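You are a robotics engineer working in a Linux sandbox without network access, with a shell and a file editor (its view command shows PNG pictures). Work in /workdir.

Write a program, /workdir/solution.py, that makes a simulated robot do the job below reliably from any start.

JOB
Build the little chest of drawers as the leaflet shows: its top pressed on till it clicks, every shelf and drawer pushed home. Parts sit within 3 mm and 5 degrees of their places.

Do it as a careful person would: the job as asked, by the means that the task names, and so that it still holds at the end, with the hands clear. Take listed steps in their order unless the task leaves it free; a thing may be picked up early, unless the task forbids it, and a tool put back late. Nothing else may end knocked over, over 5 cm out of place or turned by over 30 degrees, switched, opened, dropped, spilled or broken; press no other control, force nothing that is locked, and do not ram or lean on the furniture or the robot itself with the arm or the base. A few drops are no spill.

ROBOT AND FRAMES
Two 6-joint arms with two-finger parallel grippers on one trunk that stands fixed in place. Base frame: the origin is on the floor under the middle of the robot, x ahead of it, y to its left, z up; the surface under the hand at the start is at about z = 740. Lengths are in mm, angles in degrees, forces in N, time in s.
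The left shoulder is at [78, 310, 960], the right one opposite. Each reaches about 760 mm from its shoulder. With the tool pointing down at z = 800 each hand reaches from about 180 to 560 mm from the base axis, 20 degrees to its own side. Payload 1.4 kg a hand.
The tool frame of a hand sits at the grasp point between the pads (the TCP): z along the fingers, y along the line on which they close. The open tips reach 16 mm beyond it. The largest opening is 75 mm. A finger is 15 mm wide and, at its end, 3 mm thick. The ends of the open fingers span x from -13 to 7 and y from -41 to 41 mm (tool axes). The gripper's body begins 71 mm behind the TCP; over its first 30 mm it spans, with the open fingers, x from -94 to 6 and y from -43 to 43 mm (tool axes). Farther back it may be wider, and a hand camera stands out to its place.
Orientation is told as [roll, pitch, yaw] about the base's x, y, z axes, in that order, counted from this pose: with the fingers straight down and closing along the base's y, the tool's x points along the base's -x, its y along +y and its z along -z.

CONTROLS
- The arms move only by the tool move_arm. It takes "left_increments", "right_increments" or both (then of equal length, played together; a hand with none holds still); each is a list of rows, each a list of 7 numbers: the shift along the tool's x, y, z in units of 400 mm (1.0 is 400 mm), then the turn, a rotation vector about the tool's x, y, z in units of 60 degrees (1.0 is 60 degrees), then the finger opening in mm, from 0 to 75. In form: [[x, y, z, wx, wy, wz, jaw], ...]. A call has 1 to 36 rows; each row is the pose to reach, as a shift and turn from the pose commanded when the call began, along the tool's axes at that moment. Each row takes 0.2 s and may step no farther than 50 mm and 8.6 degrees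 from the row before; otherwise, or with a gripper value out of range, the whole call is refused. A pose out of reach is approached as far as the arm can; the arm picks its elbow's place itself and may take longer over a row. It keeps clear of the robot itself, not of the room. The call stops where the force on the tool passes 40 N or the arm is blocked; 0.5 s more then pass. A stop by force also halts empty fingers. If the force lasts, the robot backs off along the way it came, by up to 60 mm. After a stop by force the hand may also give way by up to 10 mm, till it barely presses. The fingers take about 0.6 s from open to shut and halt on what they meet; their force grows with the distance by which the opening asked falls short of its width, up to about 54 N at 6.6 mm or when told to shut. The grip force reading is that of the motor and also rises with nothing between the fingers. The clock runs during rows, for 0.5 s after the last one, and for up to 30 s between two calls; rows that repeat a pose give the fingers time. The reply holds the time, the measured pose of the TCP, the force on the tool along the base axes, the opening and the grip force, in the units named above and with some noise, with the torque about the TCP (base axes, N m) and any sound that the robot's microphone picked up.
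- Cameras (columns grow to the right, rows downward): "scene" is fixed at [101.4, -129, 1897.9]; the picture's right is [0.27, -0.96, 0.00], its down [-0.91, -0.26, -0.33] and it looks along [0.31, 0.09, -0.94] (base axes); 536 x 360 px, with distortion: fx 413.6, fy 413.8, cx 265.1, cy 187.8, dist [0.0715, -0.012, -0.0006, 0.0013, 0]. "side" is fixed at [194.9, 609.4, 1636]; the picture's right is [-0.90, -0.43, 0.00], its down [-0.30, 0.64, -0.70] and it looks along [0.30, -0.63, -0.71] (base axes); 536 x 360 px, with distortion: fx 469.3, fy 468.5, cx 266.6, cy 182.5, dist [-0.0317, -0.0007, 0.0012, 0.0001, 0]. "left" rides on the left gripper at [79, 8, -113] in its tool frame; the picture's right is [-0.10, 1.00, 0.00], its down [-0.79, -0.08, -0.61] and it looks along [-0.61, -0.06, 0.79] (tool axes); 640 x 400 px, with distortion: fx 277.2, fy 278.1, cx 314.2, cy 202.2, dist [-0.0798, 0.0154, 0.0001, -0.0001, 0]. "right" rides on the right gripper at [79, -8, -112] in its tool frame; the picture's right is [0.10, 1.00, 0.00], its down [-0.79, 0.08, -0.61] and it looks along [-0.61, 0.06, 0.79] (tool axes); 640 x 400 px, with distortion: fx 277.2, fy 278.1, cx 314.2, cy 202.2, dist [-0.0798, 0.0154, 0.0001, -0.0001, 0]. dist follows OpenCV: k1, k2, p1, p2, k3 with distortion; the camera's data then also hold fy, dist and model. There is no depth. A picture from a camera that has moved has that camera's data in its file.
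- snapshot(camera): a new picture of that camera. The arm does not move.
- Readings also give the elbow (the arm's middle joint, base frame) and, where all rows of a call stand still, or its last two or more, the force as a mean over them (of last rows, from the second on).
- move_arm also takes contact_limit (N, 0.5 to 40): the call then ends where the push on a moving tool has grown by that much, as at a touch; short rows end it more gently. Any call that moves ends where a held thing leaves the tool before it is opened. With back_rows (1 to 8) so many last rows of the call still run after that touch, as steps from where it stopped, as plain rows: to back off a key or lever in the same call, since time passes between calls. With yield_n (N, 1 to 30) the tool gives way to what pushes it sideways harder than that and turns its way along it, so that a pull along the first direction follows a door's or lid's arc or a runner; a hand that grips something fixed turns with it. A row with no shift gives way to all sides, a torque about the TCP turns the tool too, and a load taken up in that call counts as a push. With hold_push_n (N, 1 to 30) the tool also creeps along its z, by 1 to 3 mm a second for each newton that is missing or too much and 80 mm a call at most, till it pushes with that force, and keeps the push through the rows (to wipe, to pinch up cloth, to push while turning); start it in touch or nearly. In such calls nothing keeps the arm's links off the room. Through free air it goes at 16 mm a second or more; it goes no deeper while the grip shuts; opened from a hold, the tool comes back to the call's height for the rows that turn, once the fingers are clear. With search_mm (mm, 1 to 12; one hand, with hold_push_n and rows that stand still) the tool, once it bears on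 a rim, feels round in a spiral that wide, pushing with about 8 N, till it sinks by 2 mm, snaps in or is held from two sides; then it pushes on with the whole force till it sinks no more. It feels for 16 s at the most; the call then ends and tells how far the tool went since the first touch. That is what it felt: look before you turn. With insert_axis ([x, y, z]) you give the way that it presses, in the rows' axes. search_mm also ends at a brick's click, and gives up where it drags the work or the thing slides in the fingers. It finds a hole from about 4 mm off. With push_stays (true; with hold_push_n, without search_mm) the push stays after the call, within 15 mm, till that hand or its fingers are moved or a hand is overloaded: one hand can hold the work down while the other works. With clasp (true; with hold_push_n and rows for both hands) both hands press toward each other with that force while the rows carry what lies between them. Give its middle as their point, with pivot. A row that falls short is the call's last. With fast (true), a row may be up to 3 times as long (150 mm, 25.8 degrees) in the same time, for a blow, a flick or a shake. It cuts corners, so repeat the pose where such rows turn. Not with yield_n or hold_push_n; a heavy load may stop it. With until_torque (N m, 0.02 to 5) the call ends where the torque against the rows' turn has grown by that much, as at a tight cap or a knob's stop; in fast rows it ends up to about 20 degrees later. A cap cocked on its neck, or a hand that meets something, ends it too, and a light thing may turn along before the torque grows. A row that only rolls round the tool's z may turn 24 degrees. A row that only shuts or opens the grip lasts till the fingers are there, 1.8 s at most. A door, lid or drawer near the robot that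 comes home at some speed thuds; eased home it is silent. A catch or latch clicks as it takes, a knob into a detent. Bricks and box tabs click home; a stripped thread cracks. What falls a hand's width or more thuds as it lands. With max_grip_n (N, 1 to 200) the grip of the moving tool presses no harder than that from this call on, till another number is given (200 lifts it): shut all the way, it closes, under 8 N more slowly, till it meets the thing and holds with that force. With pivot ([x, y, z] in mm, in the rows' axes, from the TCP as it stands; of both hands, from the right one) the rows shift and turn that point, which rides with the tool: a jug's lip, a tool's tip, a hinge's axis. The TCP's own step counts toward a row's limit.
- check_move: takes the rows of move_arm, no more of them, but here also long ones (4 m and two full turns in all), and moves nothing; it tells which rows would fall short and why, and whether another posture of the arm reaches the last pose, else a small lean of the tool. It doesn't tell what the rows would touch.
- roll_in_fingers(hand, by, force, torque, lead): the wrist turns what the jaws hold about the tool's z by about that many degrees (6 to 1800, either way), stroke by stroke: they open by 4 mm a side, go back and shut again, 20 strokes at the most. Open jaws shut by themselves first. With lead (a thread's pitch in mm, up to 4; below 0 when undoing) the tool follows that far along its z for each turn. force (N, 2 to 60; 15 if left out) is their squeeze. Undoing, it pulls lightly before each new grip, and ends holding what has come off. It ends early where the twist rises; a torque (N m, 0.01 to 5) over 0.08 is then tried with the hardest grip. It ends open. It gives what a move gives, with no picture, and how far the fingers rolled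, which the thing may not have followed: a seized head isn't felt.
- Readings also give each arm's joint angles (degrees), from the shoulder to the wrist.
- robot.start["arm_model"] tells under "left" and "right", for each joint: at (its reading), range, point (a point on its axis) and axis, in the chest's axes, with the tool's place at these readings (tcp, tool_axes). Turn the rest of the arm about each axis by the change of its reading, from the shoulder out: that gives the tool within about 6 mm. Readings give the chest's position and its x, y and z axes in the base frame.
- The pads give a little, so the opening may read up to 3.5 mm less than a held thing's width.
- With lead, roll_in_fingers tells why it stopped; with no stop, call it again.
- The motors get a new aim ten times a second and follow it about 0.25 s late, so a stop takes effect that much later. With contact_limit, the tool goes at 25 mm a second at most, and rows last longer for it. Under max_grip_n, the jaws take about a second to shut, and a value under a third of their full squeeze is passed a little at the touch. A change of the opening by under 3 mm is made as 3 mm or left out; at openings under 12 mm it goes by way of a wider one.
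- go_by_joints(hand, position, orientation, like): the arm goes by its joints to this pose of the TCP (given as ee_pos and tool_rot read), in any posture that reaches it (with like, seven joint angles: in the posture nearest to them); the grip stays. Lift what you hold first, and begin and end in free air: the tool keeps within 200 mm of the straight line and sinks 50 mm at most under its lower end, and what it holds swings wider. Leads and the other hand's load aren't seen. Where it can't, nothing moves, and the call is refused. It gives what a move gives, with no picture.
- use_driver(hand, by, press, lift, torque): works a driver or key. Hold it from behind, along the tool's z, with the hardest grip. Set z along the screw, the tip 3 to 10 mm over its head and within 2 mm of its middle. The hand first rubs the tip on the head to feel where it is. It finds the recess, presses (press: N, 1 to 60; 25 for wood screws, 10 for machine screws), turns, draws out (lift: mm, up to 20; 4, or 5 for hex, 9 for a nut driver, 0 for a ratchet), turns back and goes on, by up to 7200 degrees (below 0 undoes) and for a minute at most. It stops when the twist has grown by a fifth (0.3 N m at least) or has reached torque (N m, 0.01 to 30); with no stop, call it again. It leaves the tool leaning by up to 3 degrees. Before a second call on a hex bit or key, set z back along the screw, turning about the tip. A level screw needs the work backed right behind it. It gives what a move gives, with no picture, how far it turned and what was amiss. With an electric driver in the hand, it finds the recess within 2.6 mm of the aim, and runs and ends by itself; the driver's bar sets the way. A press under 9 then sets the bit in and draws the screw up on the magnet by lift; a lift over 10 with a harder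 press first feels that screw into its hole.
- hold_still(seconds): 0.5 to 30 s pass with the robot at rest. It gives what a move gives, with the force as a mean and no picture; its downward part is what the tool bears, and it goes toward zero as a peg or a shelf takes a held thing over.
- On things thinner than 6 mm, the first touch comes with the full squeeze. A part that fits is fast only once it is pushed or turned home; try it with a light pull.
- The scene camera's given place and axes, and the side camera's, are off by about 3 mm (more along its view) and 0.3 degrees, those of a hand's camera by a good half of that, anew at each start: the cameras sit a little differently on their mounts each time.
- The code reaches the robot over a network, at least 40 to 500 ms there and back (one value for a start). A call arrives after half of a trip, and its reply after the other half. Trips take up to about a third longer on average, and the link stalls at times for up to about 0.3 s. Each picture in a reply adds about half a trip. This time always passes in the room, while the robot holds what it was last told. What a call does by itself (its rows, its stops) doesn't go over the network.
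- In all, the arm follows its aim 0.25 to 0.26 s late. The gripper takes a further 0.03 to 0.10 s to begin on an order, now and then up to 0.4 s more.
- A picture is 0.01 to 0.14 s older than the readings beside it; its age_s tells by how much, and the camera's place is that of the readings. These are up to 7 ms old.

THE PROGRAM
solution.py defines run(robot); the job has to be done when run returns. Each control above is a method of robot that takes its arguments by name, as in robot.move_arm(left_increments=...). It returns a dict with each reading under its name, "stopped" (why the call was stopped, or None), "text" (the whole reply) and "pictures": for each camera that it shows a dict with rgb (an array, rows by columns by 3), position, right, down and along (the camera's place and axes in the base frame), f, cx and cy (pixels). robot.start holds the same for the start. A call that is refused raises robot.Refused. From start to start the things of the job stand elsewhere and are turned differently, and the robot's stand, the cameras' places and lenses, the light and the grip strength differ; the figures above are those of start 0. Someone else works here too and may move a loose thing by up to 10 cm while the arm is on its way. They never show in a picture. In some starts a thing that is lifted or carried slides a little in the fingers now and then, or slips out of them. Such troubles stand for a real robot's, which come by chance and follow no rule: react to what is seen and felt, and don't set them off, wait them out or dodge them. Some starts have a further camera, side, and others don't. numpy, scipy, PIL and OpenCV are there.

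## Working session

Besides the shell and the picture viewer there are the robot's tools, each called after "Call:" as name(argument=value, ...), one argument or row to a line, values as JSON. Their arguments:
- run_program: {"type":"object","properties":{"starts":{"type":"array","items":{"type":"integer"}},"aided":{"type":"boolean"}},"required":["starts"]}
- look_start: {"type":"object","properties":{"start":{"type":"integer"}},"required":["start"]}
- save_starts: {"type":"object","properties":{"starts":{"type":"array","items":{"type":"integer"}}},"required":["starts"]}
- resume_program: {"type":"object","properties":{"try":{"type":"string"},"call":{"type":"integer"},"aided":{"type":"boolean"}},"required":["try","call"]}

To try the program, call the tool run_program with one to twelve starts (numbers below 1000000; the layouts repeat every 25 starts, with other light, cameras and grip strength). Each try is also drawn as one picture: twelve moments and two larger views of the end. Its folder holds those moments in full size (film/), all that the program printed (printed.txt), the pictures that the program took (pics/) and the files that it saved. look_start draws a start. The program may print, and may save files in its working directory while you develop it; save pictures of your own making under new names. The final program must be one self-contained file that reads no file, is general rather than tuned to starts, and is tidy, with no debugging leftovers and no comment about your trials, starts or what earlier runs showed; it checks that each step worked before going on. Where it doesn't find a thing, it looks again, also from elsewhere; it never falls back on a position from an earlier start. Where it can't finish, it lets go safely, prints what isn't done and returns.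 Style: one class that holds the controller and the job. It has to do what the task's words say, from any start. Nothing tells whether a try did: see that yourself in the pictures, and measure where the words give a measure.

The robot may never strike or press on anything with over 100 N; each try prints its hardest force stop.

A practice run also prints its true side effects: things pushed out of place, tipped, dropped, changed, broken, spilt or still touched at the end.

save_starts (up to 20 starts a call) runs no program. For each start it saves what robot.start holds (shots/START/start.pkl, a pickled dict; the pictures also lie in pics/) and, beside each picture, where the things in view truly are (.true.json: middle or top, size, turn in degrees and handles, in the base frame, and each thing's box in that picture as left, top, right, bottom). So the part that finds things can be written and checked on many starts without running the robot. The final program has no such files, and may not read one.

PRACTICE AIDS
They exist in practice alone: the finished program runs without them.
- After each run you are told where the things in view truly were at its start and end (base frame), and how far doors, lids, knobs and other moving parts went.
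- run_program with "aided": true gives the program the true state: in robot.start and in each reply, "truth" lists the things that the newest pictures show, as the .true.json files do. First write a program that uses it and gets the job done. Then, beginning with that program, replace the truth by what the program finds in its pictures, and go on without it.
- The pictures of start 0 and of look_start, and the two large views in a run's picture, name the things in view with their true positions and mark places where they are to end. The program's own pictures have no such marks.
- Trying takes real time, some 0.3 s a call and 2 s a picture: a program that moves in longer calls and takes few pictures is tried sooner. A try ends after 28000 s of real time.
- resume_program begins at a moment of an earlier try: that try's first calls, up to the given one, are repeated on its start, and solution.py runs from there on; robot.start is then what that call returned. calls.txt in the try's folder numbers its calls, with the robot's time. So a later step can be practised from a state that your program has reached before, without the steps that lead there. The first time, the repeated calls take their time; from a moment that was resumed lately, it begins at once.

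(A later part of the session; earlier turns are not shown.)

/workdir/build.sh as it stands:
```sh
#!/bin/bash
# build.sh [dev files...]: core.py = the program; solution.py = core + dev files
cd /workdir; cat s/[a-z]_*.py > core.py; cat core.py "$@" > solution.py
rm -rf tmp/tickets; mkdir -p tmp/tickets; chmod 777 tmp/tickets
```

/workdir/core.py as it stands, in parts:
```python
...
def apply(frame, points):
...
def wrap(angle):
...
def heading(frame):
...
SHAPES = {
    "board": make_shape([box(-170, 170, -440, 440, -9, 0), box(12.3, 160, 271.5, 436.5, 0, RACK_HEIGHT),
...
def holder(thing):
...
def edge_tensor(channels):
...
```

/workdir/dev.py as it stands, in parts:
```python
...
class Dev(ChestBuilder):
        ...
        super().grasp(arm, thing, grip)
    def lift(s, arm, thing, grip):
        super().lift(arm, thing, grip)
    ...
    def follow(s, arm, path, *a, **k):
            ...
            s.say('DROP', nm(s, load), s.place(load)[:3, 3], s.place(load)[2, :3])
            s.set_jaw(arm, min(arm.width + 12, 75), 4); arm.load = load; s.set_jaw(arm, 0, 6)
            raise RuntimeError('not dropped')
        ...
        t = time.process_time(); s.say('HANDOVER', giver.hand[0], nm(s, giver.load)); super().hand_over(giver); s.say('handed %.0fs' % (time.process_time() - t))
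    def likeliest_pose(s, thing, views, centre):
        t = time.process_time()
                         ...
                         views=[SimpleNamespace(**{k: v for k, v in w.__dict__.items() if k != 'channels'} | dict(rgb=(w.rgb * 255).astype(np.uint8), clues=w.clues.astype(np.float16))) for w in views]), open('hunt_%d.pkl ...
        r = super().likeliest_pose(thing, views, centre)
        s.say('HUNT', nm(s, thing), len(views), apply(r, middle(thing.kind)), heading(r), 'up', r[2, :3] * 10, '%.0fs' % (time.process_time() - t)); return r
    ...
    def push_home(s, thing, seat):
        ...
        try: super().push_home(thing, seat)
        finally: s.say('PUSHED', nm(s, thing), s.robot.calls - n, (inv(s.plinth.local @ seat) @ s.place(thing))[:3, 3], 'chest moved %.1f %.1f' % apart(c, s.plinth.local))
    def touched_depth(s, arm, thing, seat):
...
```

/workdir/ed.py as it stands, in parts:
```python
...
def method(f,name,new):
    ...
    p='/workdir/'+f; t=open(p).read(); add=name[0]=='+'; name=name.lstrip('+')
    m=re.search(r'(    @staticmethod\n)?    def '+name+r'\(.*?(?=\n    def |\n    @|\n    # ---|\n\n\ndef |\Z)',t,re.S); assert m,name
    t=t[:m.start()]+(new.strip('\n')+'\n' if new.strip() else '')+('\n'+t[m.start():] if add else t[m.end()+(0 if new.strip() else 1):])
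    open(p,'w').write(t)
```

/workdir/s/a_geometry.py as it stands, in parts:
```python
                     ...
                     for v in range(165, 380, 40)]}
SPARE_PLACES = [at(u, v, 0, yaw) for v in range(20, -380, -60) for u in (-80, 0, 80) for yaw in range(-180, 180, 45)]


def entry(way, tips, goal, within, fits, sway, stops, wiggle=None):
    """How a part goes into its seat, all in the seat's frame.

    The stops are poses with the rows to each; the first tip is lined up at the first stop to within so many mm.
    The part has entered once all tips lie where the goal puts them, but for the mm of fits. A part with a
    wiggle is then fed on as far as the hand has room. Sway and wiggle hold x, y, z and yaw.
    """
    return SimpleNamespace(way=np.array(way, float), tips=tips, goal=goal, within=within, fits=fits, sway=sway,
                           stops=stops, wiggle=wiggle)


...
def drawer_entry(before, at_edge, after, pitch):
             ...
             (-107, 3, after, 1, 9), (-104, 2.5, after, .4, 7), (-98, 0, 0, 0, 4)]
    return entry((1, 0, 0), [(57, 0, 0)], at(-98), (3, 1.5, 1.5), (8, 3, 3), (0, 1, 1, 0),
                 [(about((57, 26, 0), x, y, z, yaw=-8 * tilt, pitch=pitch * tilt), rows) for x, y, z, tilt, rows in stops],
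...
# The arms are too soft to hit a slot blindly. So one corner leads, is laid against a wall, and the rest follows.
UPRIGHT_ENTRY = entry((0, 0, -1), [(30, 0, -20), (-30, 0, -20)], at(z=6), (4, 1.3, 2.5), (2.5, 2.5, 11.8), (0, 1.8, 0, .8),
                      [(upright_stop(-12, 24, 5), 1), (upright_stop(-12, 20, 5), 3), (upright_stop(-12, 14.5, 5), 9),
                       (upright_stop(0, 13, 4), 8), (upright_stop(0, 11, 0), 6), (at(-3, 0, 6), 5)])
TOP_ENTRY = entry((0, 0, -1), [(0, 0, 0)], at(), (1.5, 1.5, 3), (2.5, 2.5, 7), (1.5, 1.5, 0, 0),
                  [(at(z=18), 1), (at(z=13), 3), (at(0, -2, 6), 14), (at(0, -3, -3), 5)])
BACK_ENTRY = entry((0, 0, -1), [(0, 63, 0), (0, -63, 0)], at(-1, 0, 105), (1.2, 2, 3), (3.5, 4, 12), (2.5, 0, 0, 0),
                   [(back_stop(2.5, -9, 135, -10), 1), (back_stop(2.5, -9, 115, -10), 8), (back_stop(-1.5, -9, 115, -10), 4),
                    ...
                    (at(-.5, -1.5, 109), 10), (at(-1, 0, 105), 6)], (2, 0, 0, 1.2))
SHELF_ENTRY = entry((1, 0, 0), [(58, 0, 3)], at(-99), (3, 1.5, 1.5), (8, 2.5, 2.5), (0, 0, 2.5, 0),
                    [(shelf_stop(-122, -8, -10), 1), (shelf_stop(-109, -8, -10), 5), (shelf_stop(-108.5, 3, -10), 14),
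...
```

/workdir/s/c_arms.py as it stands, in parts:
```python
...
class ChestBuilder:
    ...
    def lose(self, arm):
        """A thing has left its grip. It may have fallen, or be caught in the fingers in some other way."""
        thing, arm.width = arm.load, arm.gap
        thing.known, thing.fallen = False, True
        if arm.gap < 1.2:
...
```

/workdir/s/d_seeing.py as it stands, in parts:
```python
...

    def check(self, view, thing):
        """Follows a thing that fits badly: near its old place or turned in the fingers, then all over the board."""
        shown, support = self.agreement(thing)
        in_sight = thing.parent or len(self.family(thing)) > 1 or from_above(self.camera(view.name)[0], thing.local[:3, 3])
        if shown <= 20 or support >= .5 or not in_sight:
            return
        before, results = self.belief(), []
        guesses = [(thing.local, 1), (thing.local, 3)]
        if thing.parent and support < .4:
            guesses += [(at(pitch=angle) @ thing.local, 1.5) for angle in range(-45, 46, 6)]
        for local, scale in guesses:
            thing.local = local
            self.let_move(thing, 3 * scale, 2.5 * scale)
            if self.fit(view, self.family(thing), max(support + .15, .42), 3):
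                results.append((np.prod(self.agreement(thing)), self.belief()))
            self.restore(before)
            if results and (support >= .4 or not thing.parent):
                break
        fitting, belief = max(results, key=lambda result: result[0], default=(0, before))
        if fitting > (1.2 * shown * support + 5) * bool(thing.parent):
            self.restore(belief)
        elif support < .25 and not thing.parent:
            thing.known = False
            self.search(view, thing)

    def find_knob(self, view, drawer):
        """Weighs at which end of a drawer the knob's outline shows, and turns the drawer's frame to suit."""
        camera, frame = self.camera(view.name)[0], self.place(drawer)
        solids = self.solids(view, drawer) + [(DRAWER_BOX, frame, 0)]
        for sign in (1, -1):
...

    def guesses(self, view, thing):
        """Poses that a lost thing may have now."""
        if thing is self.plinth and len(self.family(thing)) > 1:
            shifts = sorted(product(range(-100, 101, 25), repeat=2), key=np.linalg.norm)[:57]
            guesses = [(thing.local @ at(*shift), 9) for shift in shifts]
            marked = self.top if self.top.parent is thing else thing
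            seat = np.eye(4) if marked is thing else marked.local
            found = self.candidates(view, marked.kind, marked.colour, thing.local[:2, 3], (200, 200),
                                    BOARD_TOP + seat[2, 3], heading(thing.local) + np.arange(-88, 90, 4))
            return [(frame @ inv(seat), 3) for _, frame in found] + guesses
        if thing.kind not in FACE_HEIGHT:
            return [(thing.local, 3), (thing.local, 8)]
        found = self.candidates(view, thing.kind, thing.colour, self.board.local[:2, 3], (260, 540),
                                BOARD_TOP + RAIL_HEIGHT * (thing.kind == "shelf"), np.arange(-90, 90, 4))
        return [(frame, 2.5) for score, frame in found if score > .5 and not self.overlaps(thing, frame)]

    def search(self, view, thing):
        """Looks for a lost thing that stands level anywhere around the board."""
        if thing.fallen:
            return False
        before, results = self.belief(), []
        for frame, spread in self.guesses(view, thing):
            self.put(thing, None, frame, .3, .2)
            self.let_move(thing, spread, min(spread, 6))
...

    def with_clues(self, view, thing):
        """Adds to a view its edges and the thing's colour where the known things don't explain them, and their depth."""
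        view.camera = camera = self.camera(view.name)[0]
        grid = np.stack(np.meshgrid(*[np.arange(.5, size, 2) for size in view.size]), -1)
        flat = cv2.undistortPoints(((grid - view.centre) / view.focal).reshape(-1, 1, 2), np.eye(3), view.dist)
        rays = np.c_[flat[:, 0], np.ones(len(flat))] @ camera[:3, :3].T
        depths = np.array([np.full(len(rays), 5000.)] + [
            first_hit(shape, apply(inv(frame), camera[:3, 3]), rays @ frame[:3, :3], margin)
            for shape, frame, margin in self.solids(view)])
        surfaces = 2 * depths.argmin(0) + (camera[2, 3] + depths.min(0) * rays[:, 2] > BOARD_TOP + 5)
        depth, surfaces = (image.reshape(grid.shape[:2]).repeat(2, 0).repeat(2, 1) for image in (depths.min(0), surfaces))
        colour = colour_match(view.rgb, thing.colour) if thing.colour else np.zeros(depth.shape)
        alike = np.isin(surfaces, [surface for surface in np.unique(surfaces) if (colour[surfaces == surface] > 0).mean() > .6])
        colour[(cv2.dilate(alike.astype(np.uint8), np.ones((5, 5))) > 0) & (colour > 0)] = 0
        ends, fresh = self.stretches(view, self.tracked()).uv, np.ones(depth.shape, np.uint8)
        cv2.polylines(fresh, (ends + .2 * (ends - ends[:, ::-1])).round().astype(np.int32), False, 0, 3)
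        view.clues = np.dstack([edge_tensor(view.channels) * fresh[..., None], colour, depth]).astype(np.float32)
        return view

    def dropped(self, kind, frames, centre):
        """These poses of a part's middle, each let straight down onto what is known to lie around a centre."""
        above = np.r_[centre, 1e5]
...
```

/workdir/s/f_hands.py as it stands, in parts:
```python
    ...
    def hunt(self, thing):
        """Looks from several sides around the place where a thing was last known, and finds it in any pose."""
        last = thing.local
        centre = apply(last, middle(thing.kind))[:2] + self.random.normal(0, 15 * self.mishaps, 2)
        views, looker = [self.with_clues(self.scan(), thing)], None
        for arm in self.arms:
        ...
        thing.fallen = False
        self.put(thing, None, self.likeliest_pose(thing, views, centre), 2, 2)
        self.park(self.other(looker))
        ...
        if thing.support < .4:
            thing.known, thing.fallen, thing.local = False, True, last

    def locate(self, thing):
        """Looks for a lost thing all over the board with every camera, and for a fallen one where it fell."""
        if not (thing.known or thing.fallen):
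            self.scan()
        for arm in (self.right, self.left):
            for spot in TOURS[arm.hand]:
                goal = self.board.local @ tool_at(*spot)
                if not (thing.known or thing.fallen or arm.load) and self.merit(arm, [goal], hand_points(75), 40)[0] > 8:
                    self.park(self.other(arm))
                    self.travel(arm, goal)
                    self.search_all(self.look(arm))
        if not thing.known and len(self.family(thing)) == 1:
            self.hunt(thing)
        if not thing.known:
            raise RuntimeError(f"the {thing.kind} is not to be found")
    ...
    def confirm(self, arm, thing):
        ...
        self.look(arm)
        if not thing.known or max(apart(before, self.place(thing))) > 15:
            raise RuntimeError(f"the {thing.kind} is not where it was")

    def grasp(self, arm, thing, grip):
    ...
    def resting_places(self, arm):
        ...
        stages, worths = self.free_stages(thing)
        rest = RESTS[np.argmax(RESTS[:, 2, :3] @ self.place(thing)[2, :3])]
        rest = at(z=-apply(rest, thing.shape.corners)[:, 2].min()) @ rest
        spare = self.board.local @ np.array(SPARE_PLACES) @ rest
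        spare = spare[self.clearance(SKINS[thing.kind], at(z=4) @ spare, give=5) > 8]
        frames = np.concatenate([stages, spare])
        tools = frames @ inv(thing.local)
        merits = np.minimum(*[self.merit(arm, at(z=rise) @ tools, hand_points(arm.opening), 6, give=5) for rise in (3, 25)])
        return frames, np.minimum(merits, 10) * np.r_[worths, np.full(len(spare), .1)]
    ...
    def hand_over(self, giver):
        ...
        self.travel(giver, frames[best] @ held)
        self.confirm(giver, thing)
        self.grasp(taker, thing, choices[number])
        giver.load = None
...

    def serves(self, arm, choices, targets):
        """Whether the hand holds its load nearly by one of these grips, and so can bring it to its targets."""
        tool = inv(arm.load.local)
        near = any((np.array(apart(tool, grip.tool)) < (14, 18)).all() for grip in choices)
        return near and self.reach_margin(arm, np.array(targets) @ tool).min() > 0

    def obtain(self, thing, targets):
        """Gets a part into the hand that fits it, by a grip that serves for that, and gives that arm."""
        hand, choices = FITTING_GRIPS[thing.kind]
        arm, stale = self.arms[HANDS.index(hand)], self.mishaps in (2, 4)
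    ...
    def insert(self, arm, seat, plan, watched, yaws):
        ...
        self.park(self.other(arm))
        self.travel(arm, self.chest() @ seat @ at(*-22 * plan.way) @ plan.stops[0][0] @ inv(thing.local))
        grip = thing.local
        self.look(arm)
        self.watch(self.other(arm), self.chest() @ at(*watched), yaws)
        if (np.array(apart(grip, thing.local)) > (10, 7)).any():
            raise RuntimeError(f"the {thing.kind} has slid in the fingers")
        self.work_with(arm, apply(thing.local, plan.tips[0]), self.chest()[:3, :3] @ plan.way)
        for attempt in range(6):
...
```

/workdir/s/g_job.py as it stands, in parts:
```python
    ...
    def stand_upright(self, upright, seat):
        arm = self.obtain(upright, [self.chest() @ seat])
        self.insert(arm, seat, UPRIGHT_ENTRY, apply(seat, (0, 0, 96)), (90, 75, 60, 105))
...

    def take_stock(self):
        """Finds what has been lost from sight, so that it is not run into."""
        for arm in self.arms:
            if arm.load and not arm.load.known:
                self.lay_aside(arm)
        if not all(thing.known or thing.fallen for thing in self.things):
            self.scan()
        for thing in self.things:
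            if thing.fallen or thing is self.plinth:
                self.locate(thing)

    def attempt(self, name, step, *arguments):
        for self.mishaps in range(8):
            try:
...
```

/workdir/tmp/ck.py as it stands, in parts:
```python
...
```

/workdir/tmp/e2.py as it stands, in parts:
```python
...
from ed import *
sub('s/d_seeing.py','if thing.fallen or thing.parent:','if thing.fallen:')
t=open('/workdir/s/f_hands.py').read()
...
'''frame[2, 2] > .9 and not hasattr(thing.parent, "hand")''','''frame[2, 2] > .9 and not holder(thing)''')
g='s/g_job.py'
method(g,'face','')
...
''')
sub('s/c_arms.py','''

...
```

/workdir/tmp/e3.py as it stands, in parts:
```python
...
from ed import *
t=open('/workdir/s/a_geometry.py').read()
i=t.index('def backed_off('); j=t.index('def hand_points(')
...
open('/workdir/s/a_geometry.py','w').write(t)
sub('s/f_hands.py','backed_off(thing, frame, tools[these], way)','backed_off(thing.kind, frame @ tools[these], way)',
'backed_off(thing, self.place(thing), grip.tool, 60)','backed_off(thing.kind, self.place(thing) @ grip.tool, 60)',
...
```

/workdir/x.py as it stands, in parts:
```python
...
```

```bash
cd /workdir && cat > tmp/tv.py <<'EOF'
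# tv.py RUN from to kind : truth vs belief of the nearest true thing
import sys; sys.path.insert(0,'/workdir')
from view import *
R=states(sys.argv[1]); kind=sys.argv[4]
for s in R:
    if s['truth'] and int(sys.argv[2])<=s['call']<=int(sys.argv[3]):
        out=[]
        for w in ('before','after'):
            if not s[w]: continue
            b=ChestBuilder.__new__(ChestBuilder); b.__dict__.update(pickle.loads(s[w]))
            for t in b.things: t.shape=SHAPES[t.kind]
            ts=[t for t in b.things if t.kind.startswith(kind) or (t.colour or '').startswith(kind)]; t=([t for t in ts if holder(t)] or ts)[int(sys.argv[5]) if len(sys.argv)>5 else 0]
            T=b.place(t); c=apply(T,(t.shape.low+t.shape.high)/2); out.append('%s %d t%d'%(c.round().astype(int),heading(T),np.degrees(np.arccos(abs(T[2,2])))))
        X=[x for x in s['truth'] if t.kind.split()[-1] in x['name'] and 'chest of' not in x['name']]
        x=min(X,key=lambda x:np.linalg.norm(c-x['centre']),default=None)
        print(s['call'],s['cam'][0],' -> '.join(out),'%d/%d'%(t.shown,100*t.support),'| true',x and '%s %d t%d'%(np.array(x['centre'],int),wrap(x['yaw']+90),x['tilt']))
EOF
python tmp/tv.py 024_start1023 149 192 divid; python tmp/tv.py 024_start1023 219 257 left;  python view.py 024_start1023 2 1 155b 157b 224b 226b
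```

```text
149 l [546 136 833] 0 t0 -> [546 136 833] 0 t0 106/77 | true [550 134 833] 0 t0
155 l [ 527 -116  892] -49 t3 -> [ 527 -116  892] -50 t3 77/54 | true [ 532 -118  860] -49 t19
157 r [ 527 -116  892] -50 t3 -> [ 529 -116  860] -49 t19 78/13 | true [ 531 -119  860] -50 t19
161 l [343 -14 909] -79 t25 -> [342 -14 907] -79 t24 73/66 | true [346 -16 907] -78 t24
163 r [342 -14 907] -79 t24 -> [341 -14 907] -79 t24 145/65 | true [345 -15 907] -78 t24
165 r [341 -14 907] -79 t24 -> [344 -20 903] -78 t24 164/53 | true [345 -15 907] -78 t24
170 l [345 -20 903] -78 t24 -> [344 -18 903] -77 t24 83/62 | true [345 -15 905] -78 t24
173 r [373 -30 937] -56 t20 -> [369 -35 962] -50 t20 257/24 | true [375 -28 940] -54 t22
175 r [282  71 883] -32 t39 -> [282  71 884] -31 t39 105/18 | true [291  84 867] -40 t41
177 l [282  71 884] -31 t39 -> [286  85 866] -50 t40 84/46 | true [290  84 866] -40 t41
180 r [282 -21 916] -69 t18 -> [286 -18 916] -70 t16 264/21 | true [288 -20 917] -70 t18
182 l [286 -18 916] -70 t16 -> [285 -18 917] -69 t17 102/72 | true [289 -20 917] -70 t18
184 l [285 -18 917] -69 t17 -> [286 -18 917] -69 t17 111/52 | true [290 -20 916] -70 t18
189 r [286 -18 916] -69 t17 -> [286 -18 915] -69 t17 121/51 | true [290 -20 916] -70 t18
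192 l [ 523 -115  888] -50 t4 -> [ 523 -115  889] -49 t3 73/61 | true [ 526 -118  888] -51 t4
219 l [552 180 833] 0 t0 -> [552 180 833] 0 t0 91/65 | true [556 178 833] 0 t0
224 l [589 -65 891] -48 t4 -> [590 -63 890] -48 t5 67/55 | true [578 -46 847] -49 t22
226 r [590 -63 890] -48 t5 -> [590 -63 890] -48 t5 79/19 | true [578 -46 847] -49 t22
230 l [589 -68 882] -49 t5 -> [592 -65 881] -48 t5 82/51 | true [577 -49 837] -49 t22
232 r [592 -65 881] -48 t5 -> [592 -65 881] -48 t5 66/21 | true [577 -49 838] -49 t22
236 l [353   2 892] -52 t59 -> [362  31 880] -15 t71 57/45 | true [372  43 871] -63 t63
238 l [318  14 951] -96 t24 -> [317  13 951] -96 t24 75/58 | true [314  11 935] -91 t20
240 r [317  13 951] -96 t24 -> [318  11 953] -95 t23 51/51 | true [315  11 936] -91 t20
242 r [318  11 953] -95 t23 -> [318  11 953] -95 t23 55/62 | true [315  11 936] -91 t20
247 l [318  11 953] -95 t23 -> [319  10 952] -96 t22 87/57 | true [315  11 936] -91 t20
250 r [269  -9 867] -88 t29 -> [271  19 875] -101 t40 56/45 | true [263 -14 852] -87 t34
252 r [322 -12 936] -111 t15 -> [322 -12 937] -111 t15 71/37 | true [312 -46 918] -112 t30
254 l [322 -12 937] -111 t15 -> [311 -41 937] -112 t7 53/42 | true [312 -46 917] -112 t30
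257 r [313   5 900] -116 t38 -> [314  39 921] -86 t60 41/7 | true [325   1 883] -124 t37
```

View /workdir/tmp/a.png

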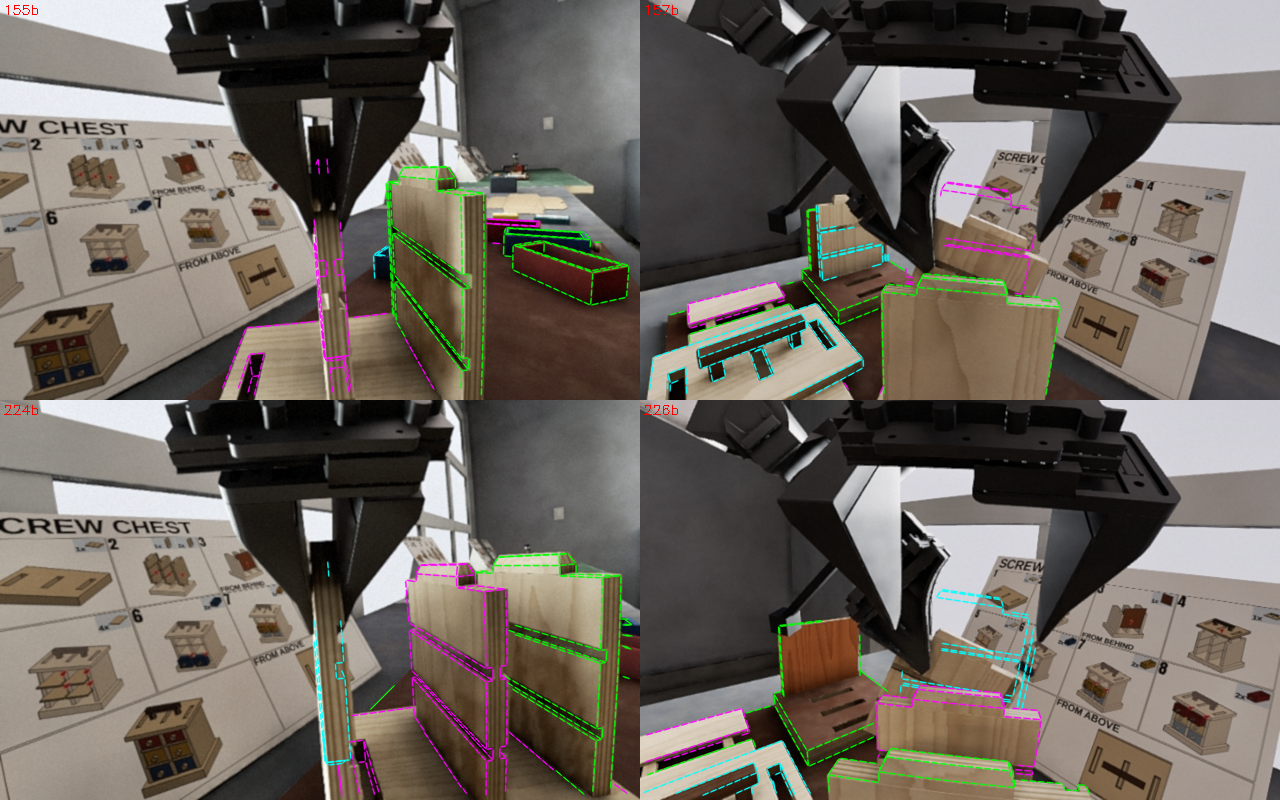

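```bash
cd /workdir
cat > tmp/e4.py <<'EOF'
import sys,re; sys.path.insert(0,'/workdir')
from ed import *
d='s/d_seeing.py'
method(d,'check','''
    def check(self, view, thing):
        """Follows a thing that fits badly: first near its old place, then farther off or slid in the fingers."""
        shown, support = self.agreement(thing)
        camera, frame = self.camera(view.name)[0], self.place(thing)
        if holder(thing):
            across = abs(unit(frame[:3, 3] - camera[:3, 3]) @ self.tool(thing.parent)[:3, 1])
            in_sight = thing.kind in FACE_HEIGHT or across > .4
        else:
            in_sight = len(self.family(thing)) > 1 or from_above(camera, frame[:3, 3])
        if shown <= 20 or support >= .5 or not in_sight or any(other.fallen for other in self.things):
            return
        before, results = self.belief(), []
        for scale, slid in ((1, False), (3, False), (1, True))[:2 + (bool(holder(thing)) and support < .4)]:
            if slid:
                thing.local = inv(self.tool(thing.parent)) @ self.slid_pose(thing, view)
            self.let_move(thing, 3 * scale, 2.5 * scale)
            if self.fit(view, self.family(thing), max(support + .15, .42), 3):
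                results.append((np.prod(self.agreement(thing)), self.belief()))
            self.restore(before)
            if results and (support >= .4 or not holder(thing)):
                break
        fitting, belief = max(results, key=lambda result: result[0], default=(0, before))
        if fitting > (1.2 * shown * support + 5) * bool(holder(thing)):
            self.restore(belief)
        elif support < .25 and not holder(thing):
            thing.known = False
            self.search(view, thing)
''')
method(d,'guesses','''
    def guesses(self, view, thing):
        """Level poses that a lost thing may have: near its last place, or anywhere on the board if it has had none."""
        last = thing.local
        if thing is self.plinth and len(self.family(thing)) > 1:
            shifts = sorted(product(range(-100, 101, 25), repeat=2), key=np.linalg.norm)[:57]
            marked = self.top if self.top.parent is thing else thing
            seat = np.eye(4) if marked is thing else marked.local
            found = self.candidates(view, marked.kind, marked.colour, last[:2, 3], (200, 200),
                                    BOARD_TOP + seat[2, 3], heading(last) + np.arange(-88, 90, 4))
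            return [(frame @ inv(seat), 3) for _, frame in found] + [(last @ at(*shift), 9) for shift in shifts]
        if thing.kind not in FACE_HEIGHT:
            return [(last, 3), (last, 8)]
        if last[2, 3]:
            centre, span, level, guesses = last[:2, 3], (200, 200), last[2, 3], [(last, 2)]
        else:
            centre, span, guesses = self.board.local[:2, 3], (260, 540), []
            level = BOARD_TOP + RAIL_HEIGHT * (thing.kind == "shelf")
        return guesses + [(frame, 2.5) for score, frame in
                          self.candidates(view, thing.kind, thing.colour, centre, span, level, np.arange(-90, 90, 4))
                          if score > .5 and not self.overlaps(thing, frame)
                          and self.clearance(SKINS[thing.kind], frame[None], self.things, 9)[0] > 0]
''')
method(d,'with_clues','''
    def with_clues(self, view, thing):
        """Adds to a view its edges and a thing's colour where the other things don't explain them, and their depth."""
        view.camera = camera = self.camera(view.name)[0]
        grid = np.stack(np.meshgrid(*[np.arange(.5, size, 2) for size in view.size]), -1)
        flat = cv2.undistortPoints(((grid - view.centre) / view.focal).reshape(-1, 1, 2), np.eye(3), view.dist)
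        rays = np.c_[flat[:, 0], np.ones(len(flat))] @ camera[:3, :3].T
        depths = np.array([np.full(len(rays), 5000.)] + [
            first_hit(shape, apply(inv(frame), camera[:3, 3]), rays @ frame[:3, :3], margin)
            for shape, frame, margin in self.solids(view, thing)])
        surfaces = 2 * depths.argmin(0) + (camera[2, 3] + depths.min(0) * rays[:, 2] > BOARD_TOP + 5)
        depth, surfaces = (image.reshape(grid.shape[:2]).repeat(2, 0).repeat(2, 1) for image in (depths.min(0), surfaces))
        colour = colour_match(view.rgb, thing.colour) if thing.colour else np.zeros(depth.shape)
        alike = np.isin(surfaces, [surface for surface in np.unique(surfaces) if (colour[surfaces == surface] > 0).mean() > .6])
        colour[(cv2.dilate((alike | (surfaces < 2)).astype(np.uint8), np.ones((5, 5))) > 0) & (colour > 0)] = 0
        ends = self.stretches(view, [other for other in self.tracked() if other is not thing]).uv
        fresh = np.ones(depth.shape, np.uint8)
        cv2.polylines(fresh, (ends + .2 * (ends - ends[:, ::-1])).round().astype(np.int32), False, 0, 3)
        view.clues = np.dstack([edge_tensor(view.channels) * fresh[..., None], colour, depth]).astype(np.float32)
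        return view
''')
method(d,'dropped','')
method(d,'likeliest_pose','''
    def climb(self, kind, views, frames, vary):
        """The pose that the views bear out best. Guesses at a part's middle climb side by side; the worst drop out."""
        broods = frames[:, None]
        for blur, kept in zip(np.geomspace(7, .7, 16), np.geomspace(len(frames) / 60, 4, 16).astype(int)):
            scores = sum(evidence(kind, broods.reshape(-1, 4, 4), view, blur) for view in views).reshape(broods.shape[:2])
            best = broods[np.arange(len(broods)), scores.argmax(1)][np.argsort(-scores.max(1))[:kept]]
            broods = vary(best.repeat(min(len(frames) // 4 // kept, 200), 0), blur).reshape(kept, -1, 4, 4)
            broods[:, 0] = best
        return best[0] @ at(*-middle(kind))

    def slid_pose(self, thing, view):
        """Where a view shows a held thing that may have slid anywhere between the pads."""
        tool, centre = self.tool(thing.parent), at(*middle(thing.kind))

        def vary(frames, size):
            return tool @ jostled(inv(tool) @ frames, (1.2 * size, 0, 1.2 * size), (0, size, 0), self.random)

        frames = vary(np.array([self.place(thing) @ centre] * 6000), 25)
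        pads = np.linalg.solve(frames @ inv(centre), tool @ (0, 0, 8, 1))[:, :3]
        beyond = np.maximum(thing.shape.low - pads, pads - thing.shape.high).max(1)
        return self.climb(thing.kind, [self.with_clues(view, thing)], frames[np.argsort(beyond)[:3000]], vary)

    def fallen_pose(self, thing, views, centre):
        """Where the views show a thing that lies anyhow on the others, around a centre."""
        above = np.r_[centre, 1e5]
        rays = np.c_[np.array(list(product(range(-300, 301, 3), repeat=2))), np.full(201 ** 2, BOARD_TOP - 9 - 1e5)]
        shares = np.min([first_hit(other.shape, apply(inv(self.place(other)), above), rays @ self.place(other)[:3, :3], -1)
                         for other in self.tracked()], 0, initial=1)
        ground = (1e5 + shares * rays[:, 2] + 1).reshape(201, 201)

        def vary(frames, size):
            frames = jostled(frames, 1.2 * size, 1.5 * min(size, 15), self.random)
            frames[::5] = frames[::5] @ FLIPS[self.random.integers(4, size=len(frames[::5]))]
            if size > 1.6:
                points = (SKINS[thing.kind] - middle(thing.kind)) @ frames[:, :3, :3].transpose(0, 2, 1)
                cells = np.clip((points[..., :2] + frames[:, None, :2, 3] - centre) / 3 + 100.5, 0, 200).astype(int)
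                frames[:, 2, 3] = (ground[cells[..., 0], cells[..., 1]] - points[..., 2]).max(1)
            return frames

        frames = np.array([at(*centre, yaw=yaw) for yaw in range(0, 360, 3)] * 100)
        frames = frames @ RESTS[self.random.choice(6, len(frames), p=(.35, .15, .15, .15, .1, .1))]
        frames[::4] = pose(thing.local[:3, :3], np.r_[centre, 0])
        return self.climb(thing.kind, views, vary(frames, 50), vary)
''')
f='s/f_hands.py'
sub(f,'self.likeliest_pose(thing','self.fallen_pose(thing',
'''        if not (thing.known or thing.fallen):
            self.scan()
        for arm in (self.right, self.left):
            for spot in TOURS[arm.hand]:
                goal = self.board.local @ tool_at(*spot)
                if not (thing.known or thing.fallen or arm.load) and self.merit(arm, [goal], hand_points(75), 40)[0] > 8:
                    self.park(self.other(arm))
                    self.travel(arm, goal)
                    self.search_all(self.look(arm))
        if not thing.known and len(self.family(thing)) == 1:
            self.hunt(thing)
''','''        if not (thing.known or thing.fallen):
            self.scan()
        if not thing.known and thing.local[2, 3] and len(self.family(thing)) == 1:
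            self.hunt(thing)
        for arm in (self.right, self.left):
            for spot in TOURS[arm.hand]:
                goal = self.board.local @ tool_at(*spot)
                if not (thing.known or thing.fallen or arm.load) and self.merit(arm, [goal], hand_points(75), 40)[0] > 8:
                    self.park(self.other(arm))
                    self.travel(arm, goal)
                    self.search_all(self.look(arm))
''',
'''"""Looks for a lost thing all over the board with every camera, and for a fallen one where it fell."""''',
'''"""Looks for a lost thing with the fixed camera, around its last place, and then all over the board."""''',
'''            thing.known, thing.fallen, thing.local = False, True, last
''','''            thing.known, thing.fallen, thing.local = False, fallen, last
''','''        last = thing.local
        centre''','''        last, fallen = thing.local, thing.fallen
        centre''',
'''        if not thing.known or max(apart(before, self.place(thing))) > 15:
''','''        if not thing.known or max(apart(before, self.place(thing))) > 15:
            thing.fallen = not thing.known and self.mishaps > 0
''',
'''        rest = RESTS[np.argmax(RESTS[:, 2, :3] @ self.place(thing)[2, :3])]
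        rest = at(z=-apply(rest, thing.shape.corners)[:, 2].min()) @ rest
''','''        rest = RESTS[np.argmax(RESTS[:, 2, :3] @ self.place(thing)[2, :3])]
        rest = at(z=-apply(rest, thing.shape.corners)[:, 2].min()) @ rest
        racked = [other for other in self.things if other.parent is self.board and thing.kind in RACK_SLOTS]
''','''hand_points(arm.opening), 6, give=5) for rise in (3, 25)])''','''hand_points(arm.opening), 6, racked, 5) for rise in (3, 25)])''',
'''        self.confirm(giver, thing)
        self.grasp(taker''','''        grip = thing.local
        self.watch(taker, at(*apply(self.place(thing), middle(thing.kind)), heading(self.tool(giver))),
                   (90, -90, 70, -70, 110, -110, 50, -50, 130, -130), (50, 35, 15))
        self.check_grip(thing, grip)
        self.grasp(taker''',
'''        self.travel(arm, self.chest() @ seat @ at(*-22 * plan.way) @ plan.stops[0][0] @ inv(thing.local))
        grip = thing.local
''','''        grip = thing.local
        self.travel(arm, self.chest() @ seat @ at(*plan.standoff) @ plan.stops[0][0] @ inv(grip))
''','''        if (np.array(apart(grip, thing.local)) > (10, 7)).any():
            raise RuntimeError(f"the {thing.kind} has slid in the fingers")
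''','''        self.check_grip(thing, grip)
''')
method(f,'+grasp','''
    @staticmethod
    def check_grip(thing, before):
        if (np.array(apart(before, thing.local)) > (10, 7)).any():
            raise RuntimeError(f"the {thing.kind} has slid in the fingers")
''')
method(f,'serves','''
    def serves(self, arm, choices, targets):
        """Whether the hand holds its load by about one of these grips, and has the reach and room for its targets."""
        tool = inv(arm.load.local)
        distance, angle = min((apart(tool, grip.tool) for grip in choices), key=sum)
        tools = np.array(targets) @ tool
        roomy = self.clearance(hand_points(arm.opening), tools).min() > 4 or (distance < 8 and angle < 8)
        return distance < 70 and angle < 32 and roomy and self.reach_margin(arm, tools).min() > 0
''')
sub('s/a_geometry.py','def entry(way, tips, goal, within, fits, sway, stops, wiggle=None):','def entry(way, standoff, tips, goal, within, fits, sway, stops, wiggle=None):',
'''    The stops are poses with the rows to each; the first tip is lined up at the first stop to within so many mm.
''','''    The stops are poses with the rows to each. The part is looked over at a standoff from the first stop,
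    and then its first tip is lined up at that stop to within so many mm.
''','''SimpleNamespace(way=np.array(way, float), tips=tips, goal=goal, within=within, fits=fits, sway=sway,
                           stops=stops, wiggle=wiggle)''','''SimpleNamespace(way=np.array(way, float), standoff=standoff, tips=tips, goal=goal, within=within, fits=fits,
                           sway=sway, stops=stops, wiggle=wiggle)''',
'return entry((1, 0, 0), [(57','return entry((1, 0, 0), (-22, 0, 15), [(57',
'UPRIGHT_ENTRY = entry((0, 0, -1), [(30, 0, -20), (-30, 0, -20)], at(z=6), (4, 1.3, 2.5), (2.5, 2.5, 11.8), (0, 1.8, 0, .8),',
'UPRIGHT_ENTRY = entry((0, 0, -1), (0, 0, 70), [(30, 0, -20), (-30, 0, -20)], at(z=6), (4, 1.3, 2.5), (2.5, 2.5, 11.8),\n                      (0, 1.8, 0, .8),',
'TOP_ENTRY = entry((0, 0, -1), ','TOP_ENTRY = entry((0, 0, -1), (0, 0, 22), ','BACK_ENTRY = entry((0, 0, -1), ','BACK_ENTRY = entry((0, 0, -1), (0, 0, 22), ',
'SHELF_ENTRY = entry((1, 0, 0), ','SHELF_ENTRY = entry((1, 0, 0), (-22, 0, 10), ',
'for v in range(20, -380, -60) for u','for v in range(260, -380, -60) for u')
sub('s/c_arms.py','''        thing, arm.width = arm.load, arm.gap
        thing.known''','''        thing, slid = arm.load, arm.gap > 1.2 and abs(arm.gap - arm.width) < 1.5
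        if slid and thing.kind not in FACE_HEIGHT:
            raise RuntimeError(f"the {thing.kind} has slid in the fingers")
        arm.width = arm.gap
        thing.known''')
method('s/g_job.py','take_stock','''
    def take_stock(self):
        """Finds what has been lost from sight, so that it is not run into."""
        for arm in self.arms:
            if arm.load and not arm.load.known:
                self.lay_aside(arm)
        for thing in self.things:
            if thing.fallen:
                self.locate(thing)
        if not all(thing.known for thing in self.things):
            self.scan()
        self.locate(self.plinth)
''')
sub('s/g_job.py','''self.obtain(upright, [self.chest() @ seat])''','''self.obtain(upright, [self.chest() @ seat @ at(z=z) for z in (0, 60)])''')
sub('dev.py','def likeliest_pose(s','def fallen_pose(s','super().likeliest_pose(','super().fallen_pose(','''    def lift(s,''','''    def slid_pose(s, thing, view):
        t = time.process_time(); r = super().slid_pose(thing, view); s.say('SLID?', nm(s, thing), '%.1f %.1f' % apart(r, s.place(thing)), '%.0fs' % (time.process_time() - t)); return r
    def lift(s,''')
EOF
python tmp/e4.py && ./build.sh && cat > tmp/t_slid.py <<'EOF'
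import sys; sys.path.insert(0,'/workdir')
from view import *
run=sys.argv[1]; R=states(run)
for c in map(int,sys.argv[2:]):
    b,v,s=load(run,c,'before',R); arm=b.arms[HANDS.index(v.name)]; b.snapshot=lambda n:v
    t=[t for t in b.things if holder(t)][0]; T0=b.place(t); t0=time.time()
    b.look(arm); T=b.place(t); ce=apply(T,(t.shape.low+t.shape.high)/2)
    x=min([x for x in s['truth'] if t.kind.split()[-1] in x['name']],key=lambda x:np.linalg.norm(ce-x['centre']))
    print(c,t.kind,'moved %.1f %.1f'%apart(T0,T),ce.round(),'t%d'%np.degrees(np.arccos(abs(T[2,2]))),t.shown,'%.2f'%t.support,'true',x['centre'],x['tilt'],'%.1fs'%(time.time()-t0))
EOF
python tmp/t_slid.py 024_start1023 157 226 232 165 173; grep -n "look r" runs/023_start1014/log.txt | grep -E "(right|left|divid):[0-9]+/[0-2][0-9] " | head -3 | cut -c1-150;  grep "look r" runs/024_start101[79]/log.txt | grep -E "(right|left|divid):[0-9]+/[0-2][0-9] " | head -8 | cut -c1-150
```

```text
157 divider moved 32.0 15.4 [ 529. -116.  860.] t19 56 0.62 true [531.0, -119.0, 860.0] 19 1.7s
226 left side moved 57.0 17.7 [575. -44. 847.] t22 67 0.68 true [578.0, -46.0, 847.0] 22 1.8s
232 left side moved 57.1 17.3 [577. -46. 836.] t21 50 0.58 true [577.0, -49.0, 838.0] 22 1.4s
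165 divider moved 0.1 0.1 [341. -14. 907.] t24 169 0.38 true [345.0, -15.0, 907.0] 24 0.1s
173 divider moved 2.3 0.3 [375. -31. 937.] t20 160 0.25 true [375.0, -28.0, 940.0] 22 0.2s
33:[22] look r  cam moved 9.9 2.75 board:126/24 plint:78/75 top:47/74 right:37/27 divid:50/37 left:53/41 back:16/32 shelf0:41/64 shelf1:37/76 shelf2:3
43:[32] look r  cam moved 0.6 0.45 board:64/38 plint:134/77 top:106/83 right:27/18 divid:29/27 left:32/29 back:19/26 shelf0:36/80 shelf1:54/77 shelf2:
45:[34] look r  cam moved 1.2 0.32 board:31/54 plint:65/85 top:116/78 right:50/19 divid:23/28 left:15/43 shelf0:42/84 shelf1:33/83 shelf2:27/74 shelf3
runs/024_start1017/log.txt:[152] look r  cam moved 0.7 0.08 board:43/67 top:96/82 right:83/55 divid:75/62 left:86/16 back:30/52 shelf2:4/48 shelf3:25/
runs/024_start1017/log.txt:[184] look r  cam moved 0.9 0.13 board:44/68 top:95/82 right:82/58 divid:75/61 left:92/15 back:27/47 shelf2:3/60 shelf3:26/
runs/024_start1017/log.txt:[190] look r  cam moved 1.0 0.19 board:42/70 top:96/81 right:89/56 divid:73/63 left:90/15 back:27/43 shelf2:4/46 shelf3:25/
runs/024_start1019/log.txt:[34] look r  cam moved 1.6 0.09 board:33/74 plint:64/80 top:102/77 right:41/46 divid:15/25 left:12/54 shelf0:39/74 shelf1:3
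runs/024_start1019/log.txt:[103] look r  cam moved 1.3 0.11 board:28/67 top:118/76 right:69/26 divid:37/51 left:6/47 back:6/70 shelf0:23/95 shelf1:22/
```

```bash
cd /workdir && python - <<'EOF'
from ed import *
sub('dev.py','s.set_jaw(arm, min(arm.width + 12, 75), 4)','s.set_jaw(arm, min(arm.width + getattr(s, "wide", 12), 75), 4)')
EOF
cat > x.py <<'EOF'
def script(b):
    n = ticket() % 6
    b.drops = [['top', 'shelf1', 'b0', 'y1', 'y1'], ['right', 'shelf2'], ['divid', 'r1'], ['left', 'y0', 'y0'], ['shelf0', 'shelf0', 'r0', 'r0'], ['top', 'top', 'shelf3', 'b1', 'b1']][n]
    b.wide = 60 if n in (1, 3) else 12
    b.say('DROPS', b.drops)
    b.build()
EOF
cat > tmp/tro.sh <<'EOF'
#!/bin/bash
for d in /workdir/runs/$1_start*; do echo "== ${d##*_start} $(grep -c PUSHED $d/log.txt) pushed, $(grep TRIAL $d/log.txt | awk '{n[$3]++; k[$3]+=$5} END{for(x in n) printf "%s %d/%d ",x,k[x],n[x]}')"; grep -E "DROP|HUNT|TROUBLE|Traceback|Error|thud|pop|SLID|leant|FORCE" $d/log.txt | sed -E 's/TROUBLE (slide a |stand the |slide the |press the |lay the )?//' | cut -c1-${3:-100} | awk '{k=$0; sub(/^\[[0-9]+\] /,"",k); if(k!=p) printf "%s%s",(NR>1?"\n":""),$0; else printf " +"; p=k} END{if(NR)print ""}' | head -${2:-20}; done
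EOF
chmod +x tmp/tro.sh; ./build.sh dev.py x.py; python tmp/t_plan3.py 21 & python tmp/t_plan3.py 2; wait
```

```text
21 b [ 415 -100] site [85  0] -45 ltF0|rpF0|lrF0|ldF0|llF0|lb0rbF0H|rtF2|ls0lsF0|ls0lsF0|ls0lsF0|ls0lsF0|rd0ldF0|rd16ldF0|ldF0|rd0ldF0|rd0ldF0|rd6ldF0|| routes 107 max 5.5s 57s
2 b [ 465 -200] site [63 79] -50 ltF4|rpF0|lrF0|ldF0|llF0|lb0rbF0H|rtF2|lsF2|lsF2|lsF2|lsF2|rd0ldF0|rd0ldF0|rd0ldF0|rd50ldF0|rd2ldF0|ld5ldF2|| routes 101 max 5.5s 57s
```

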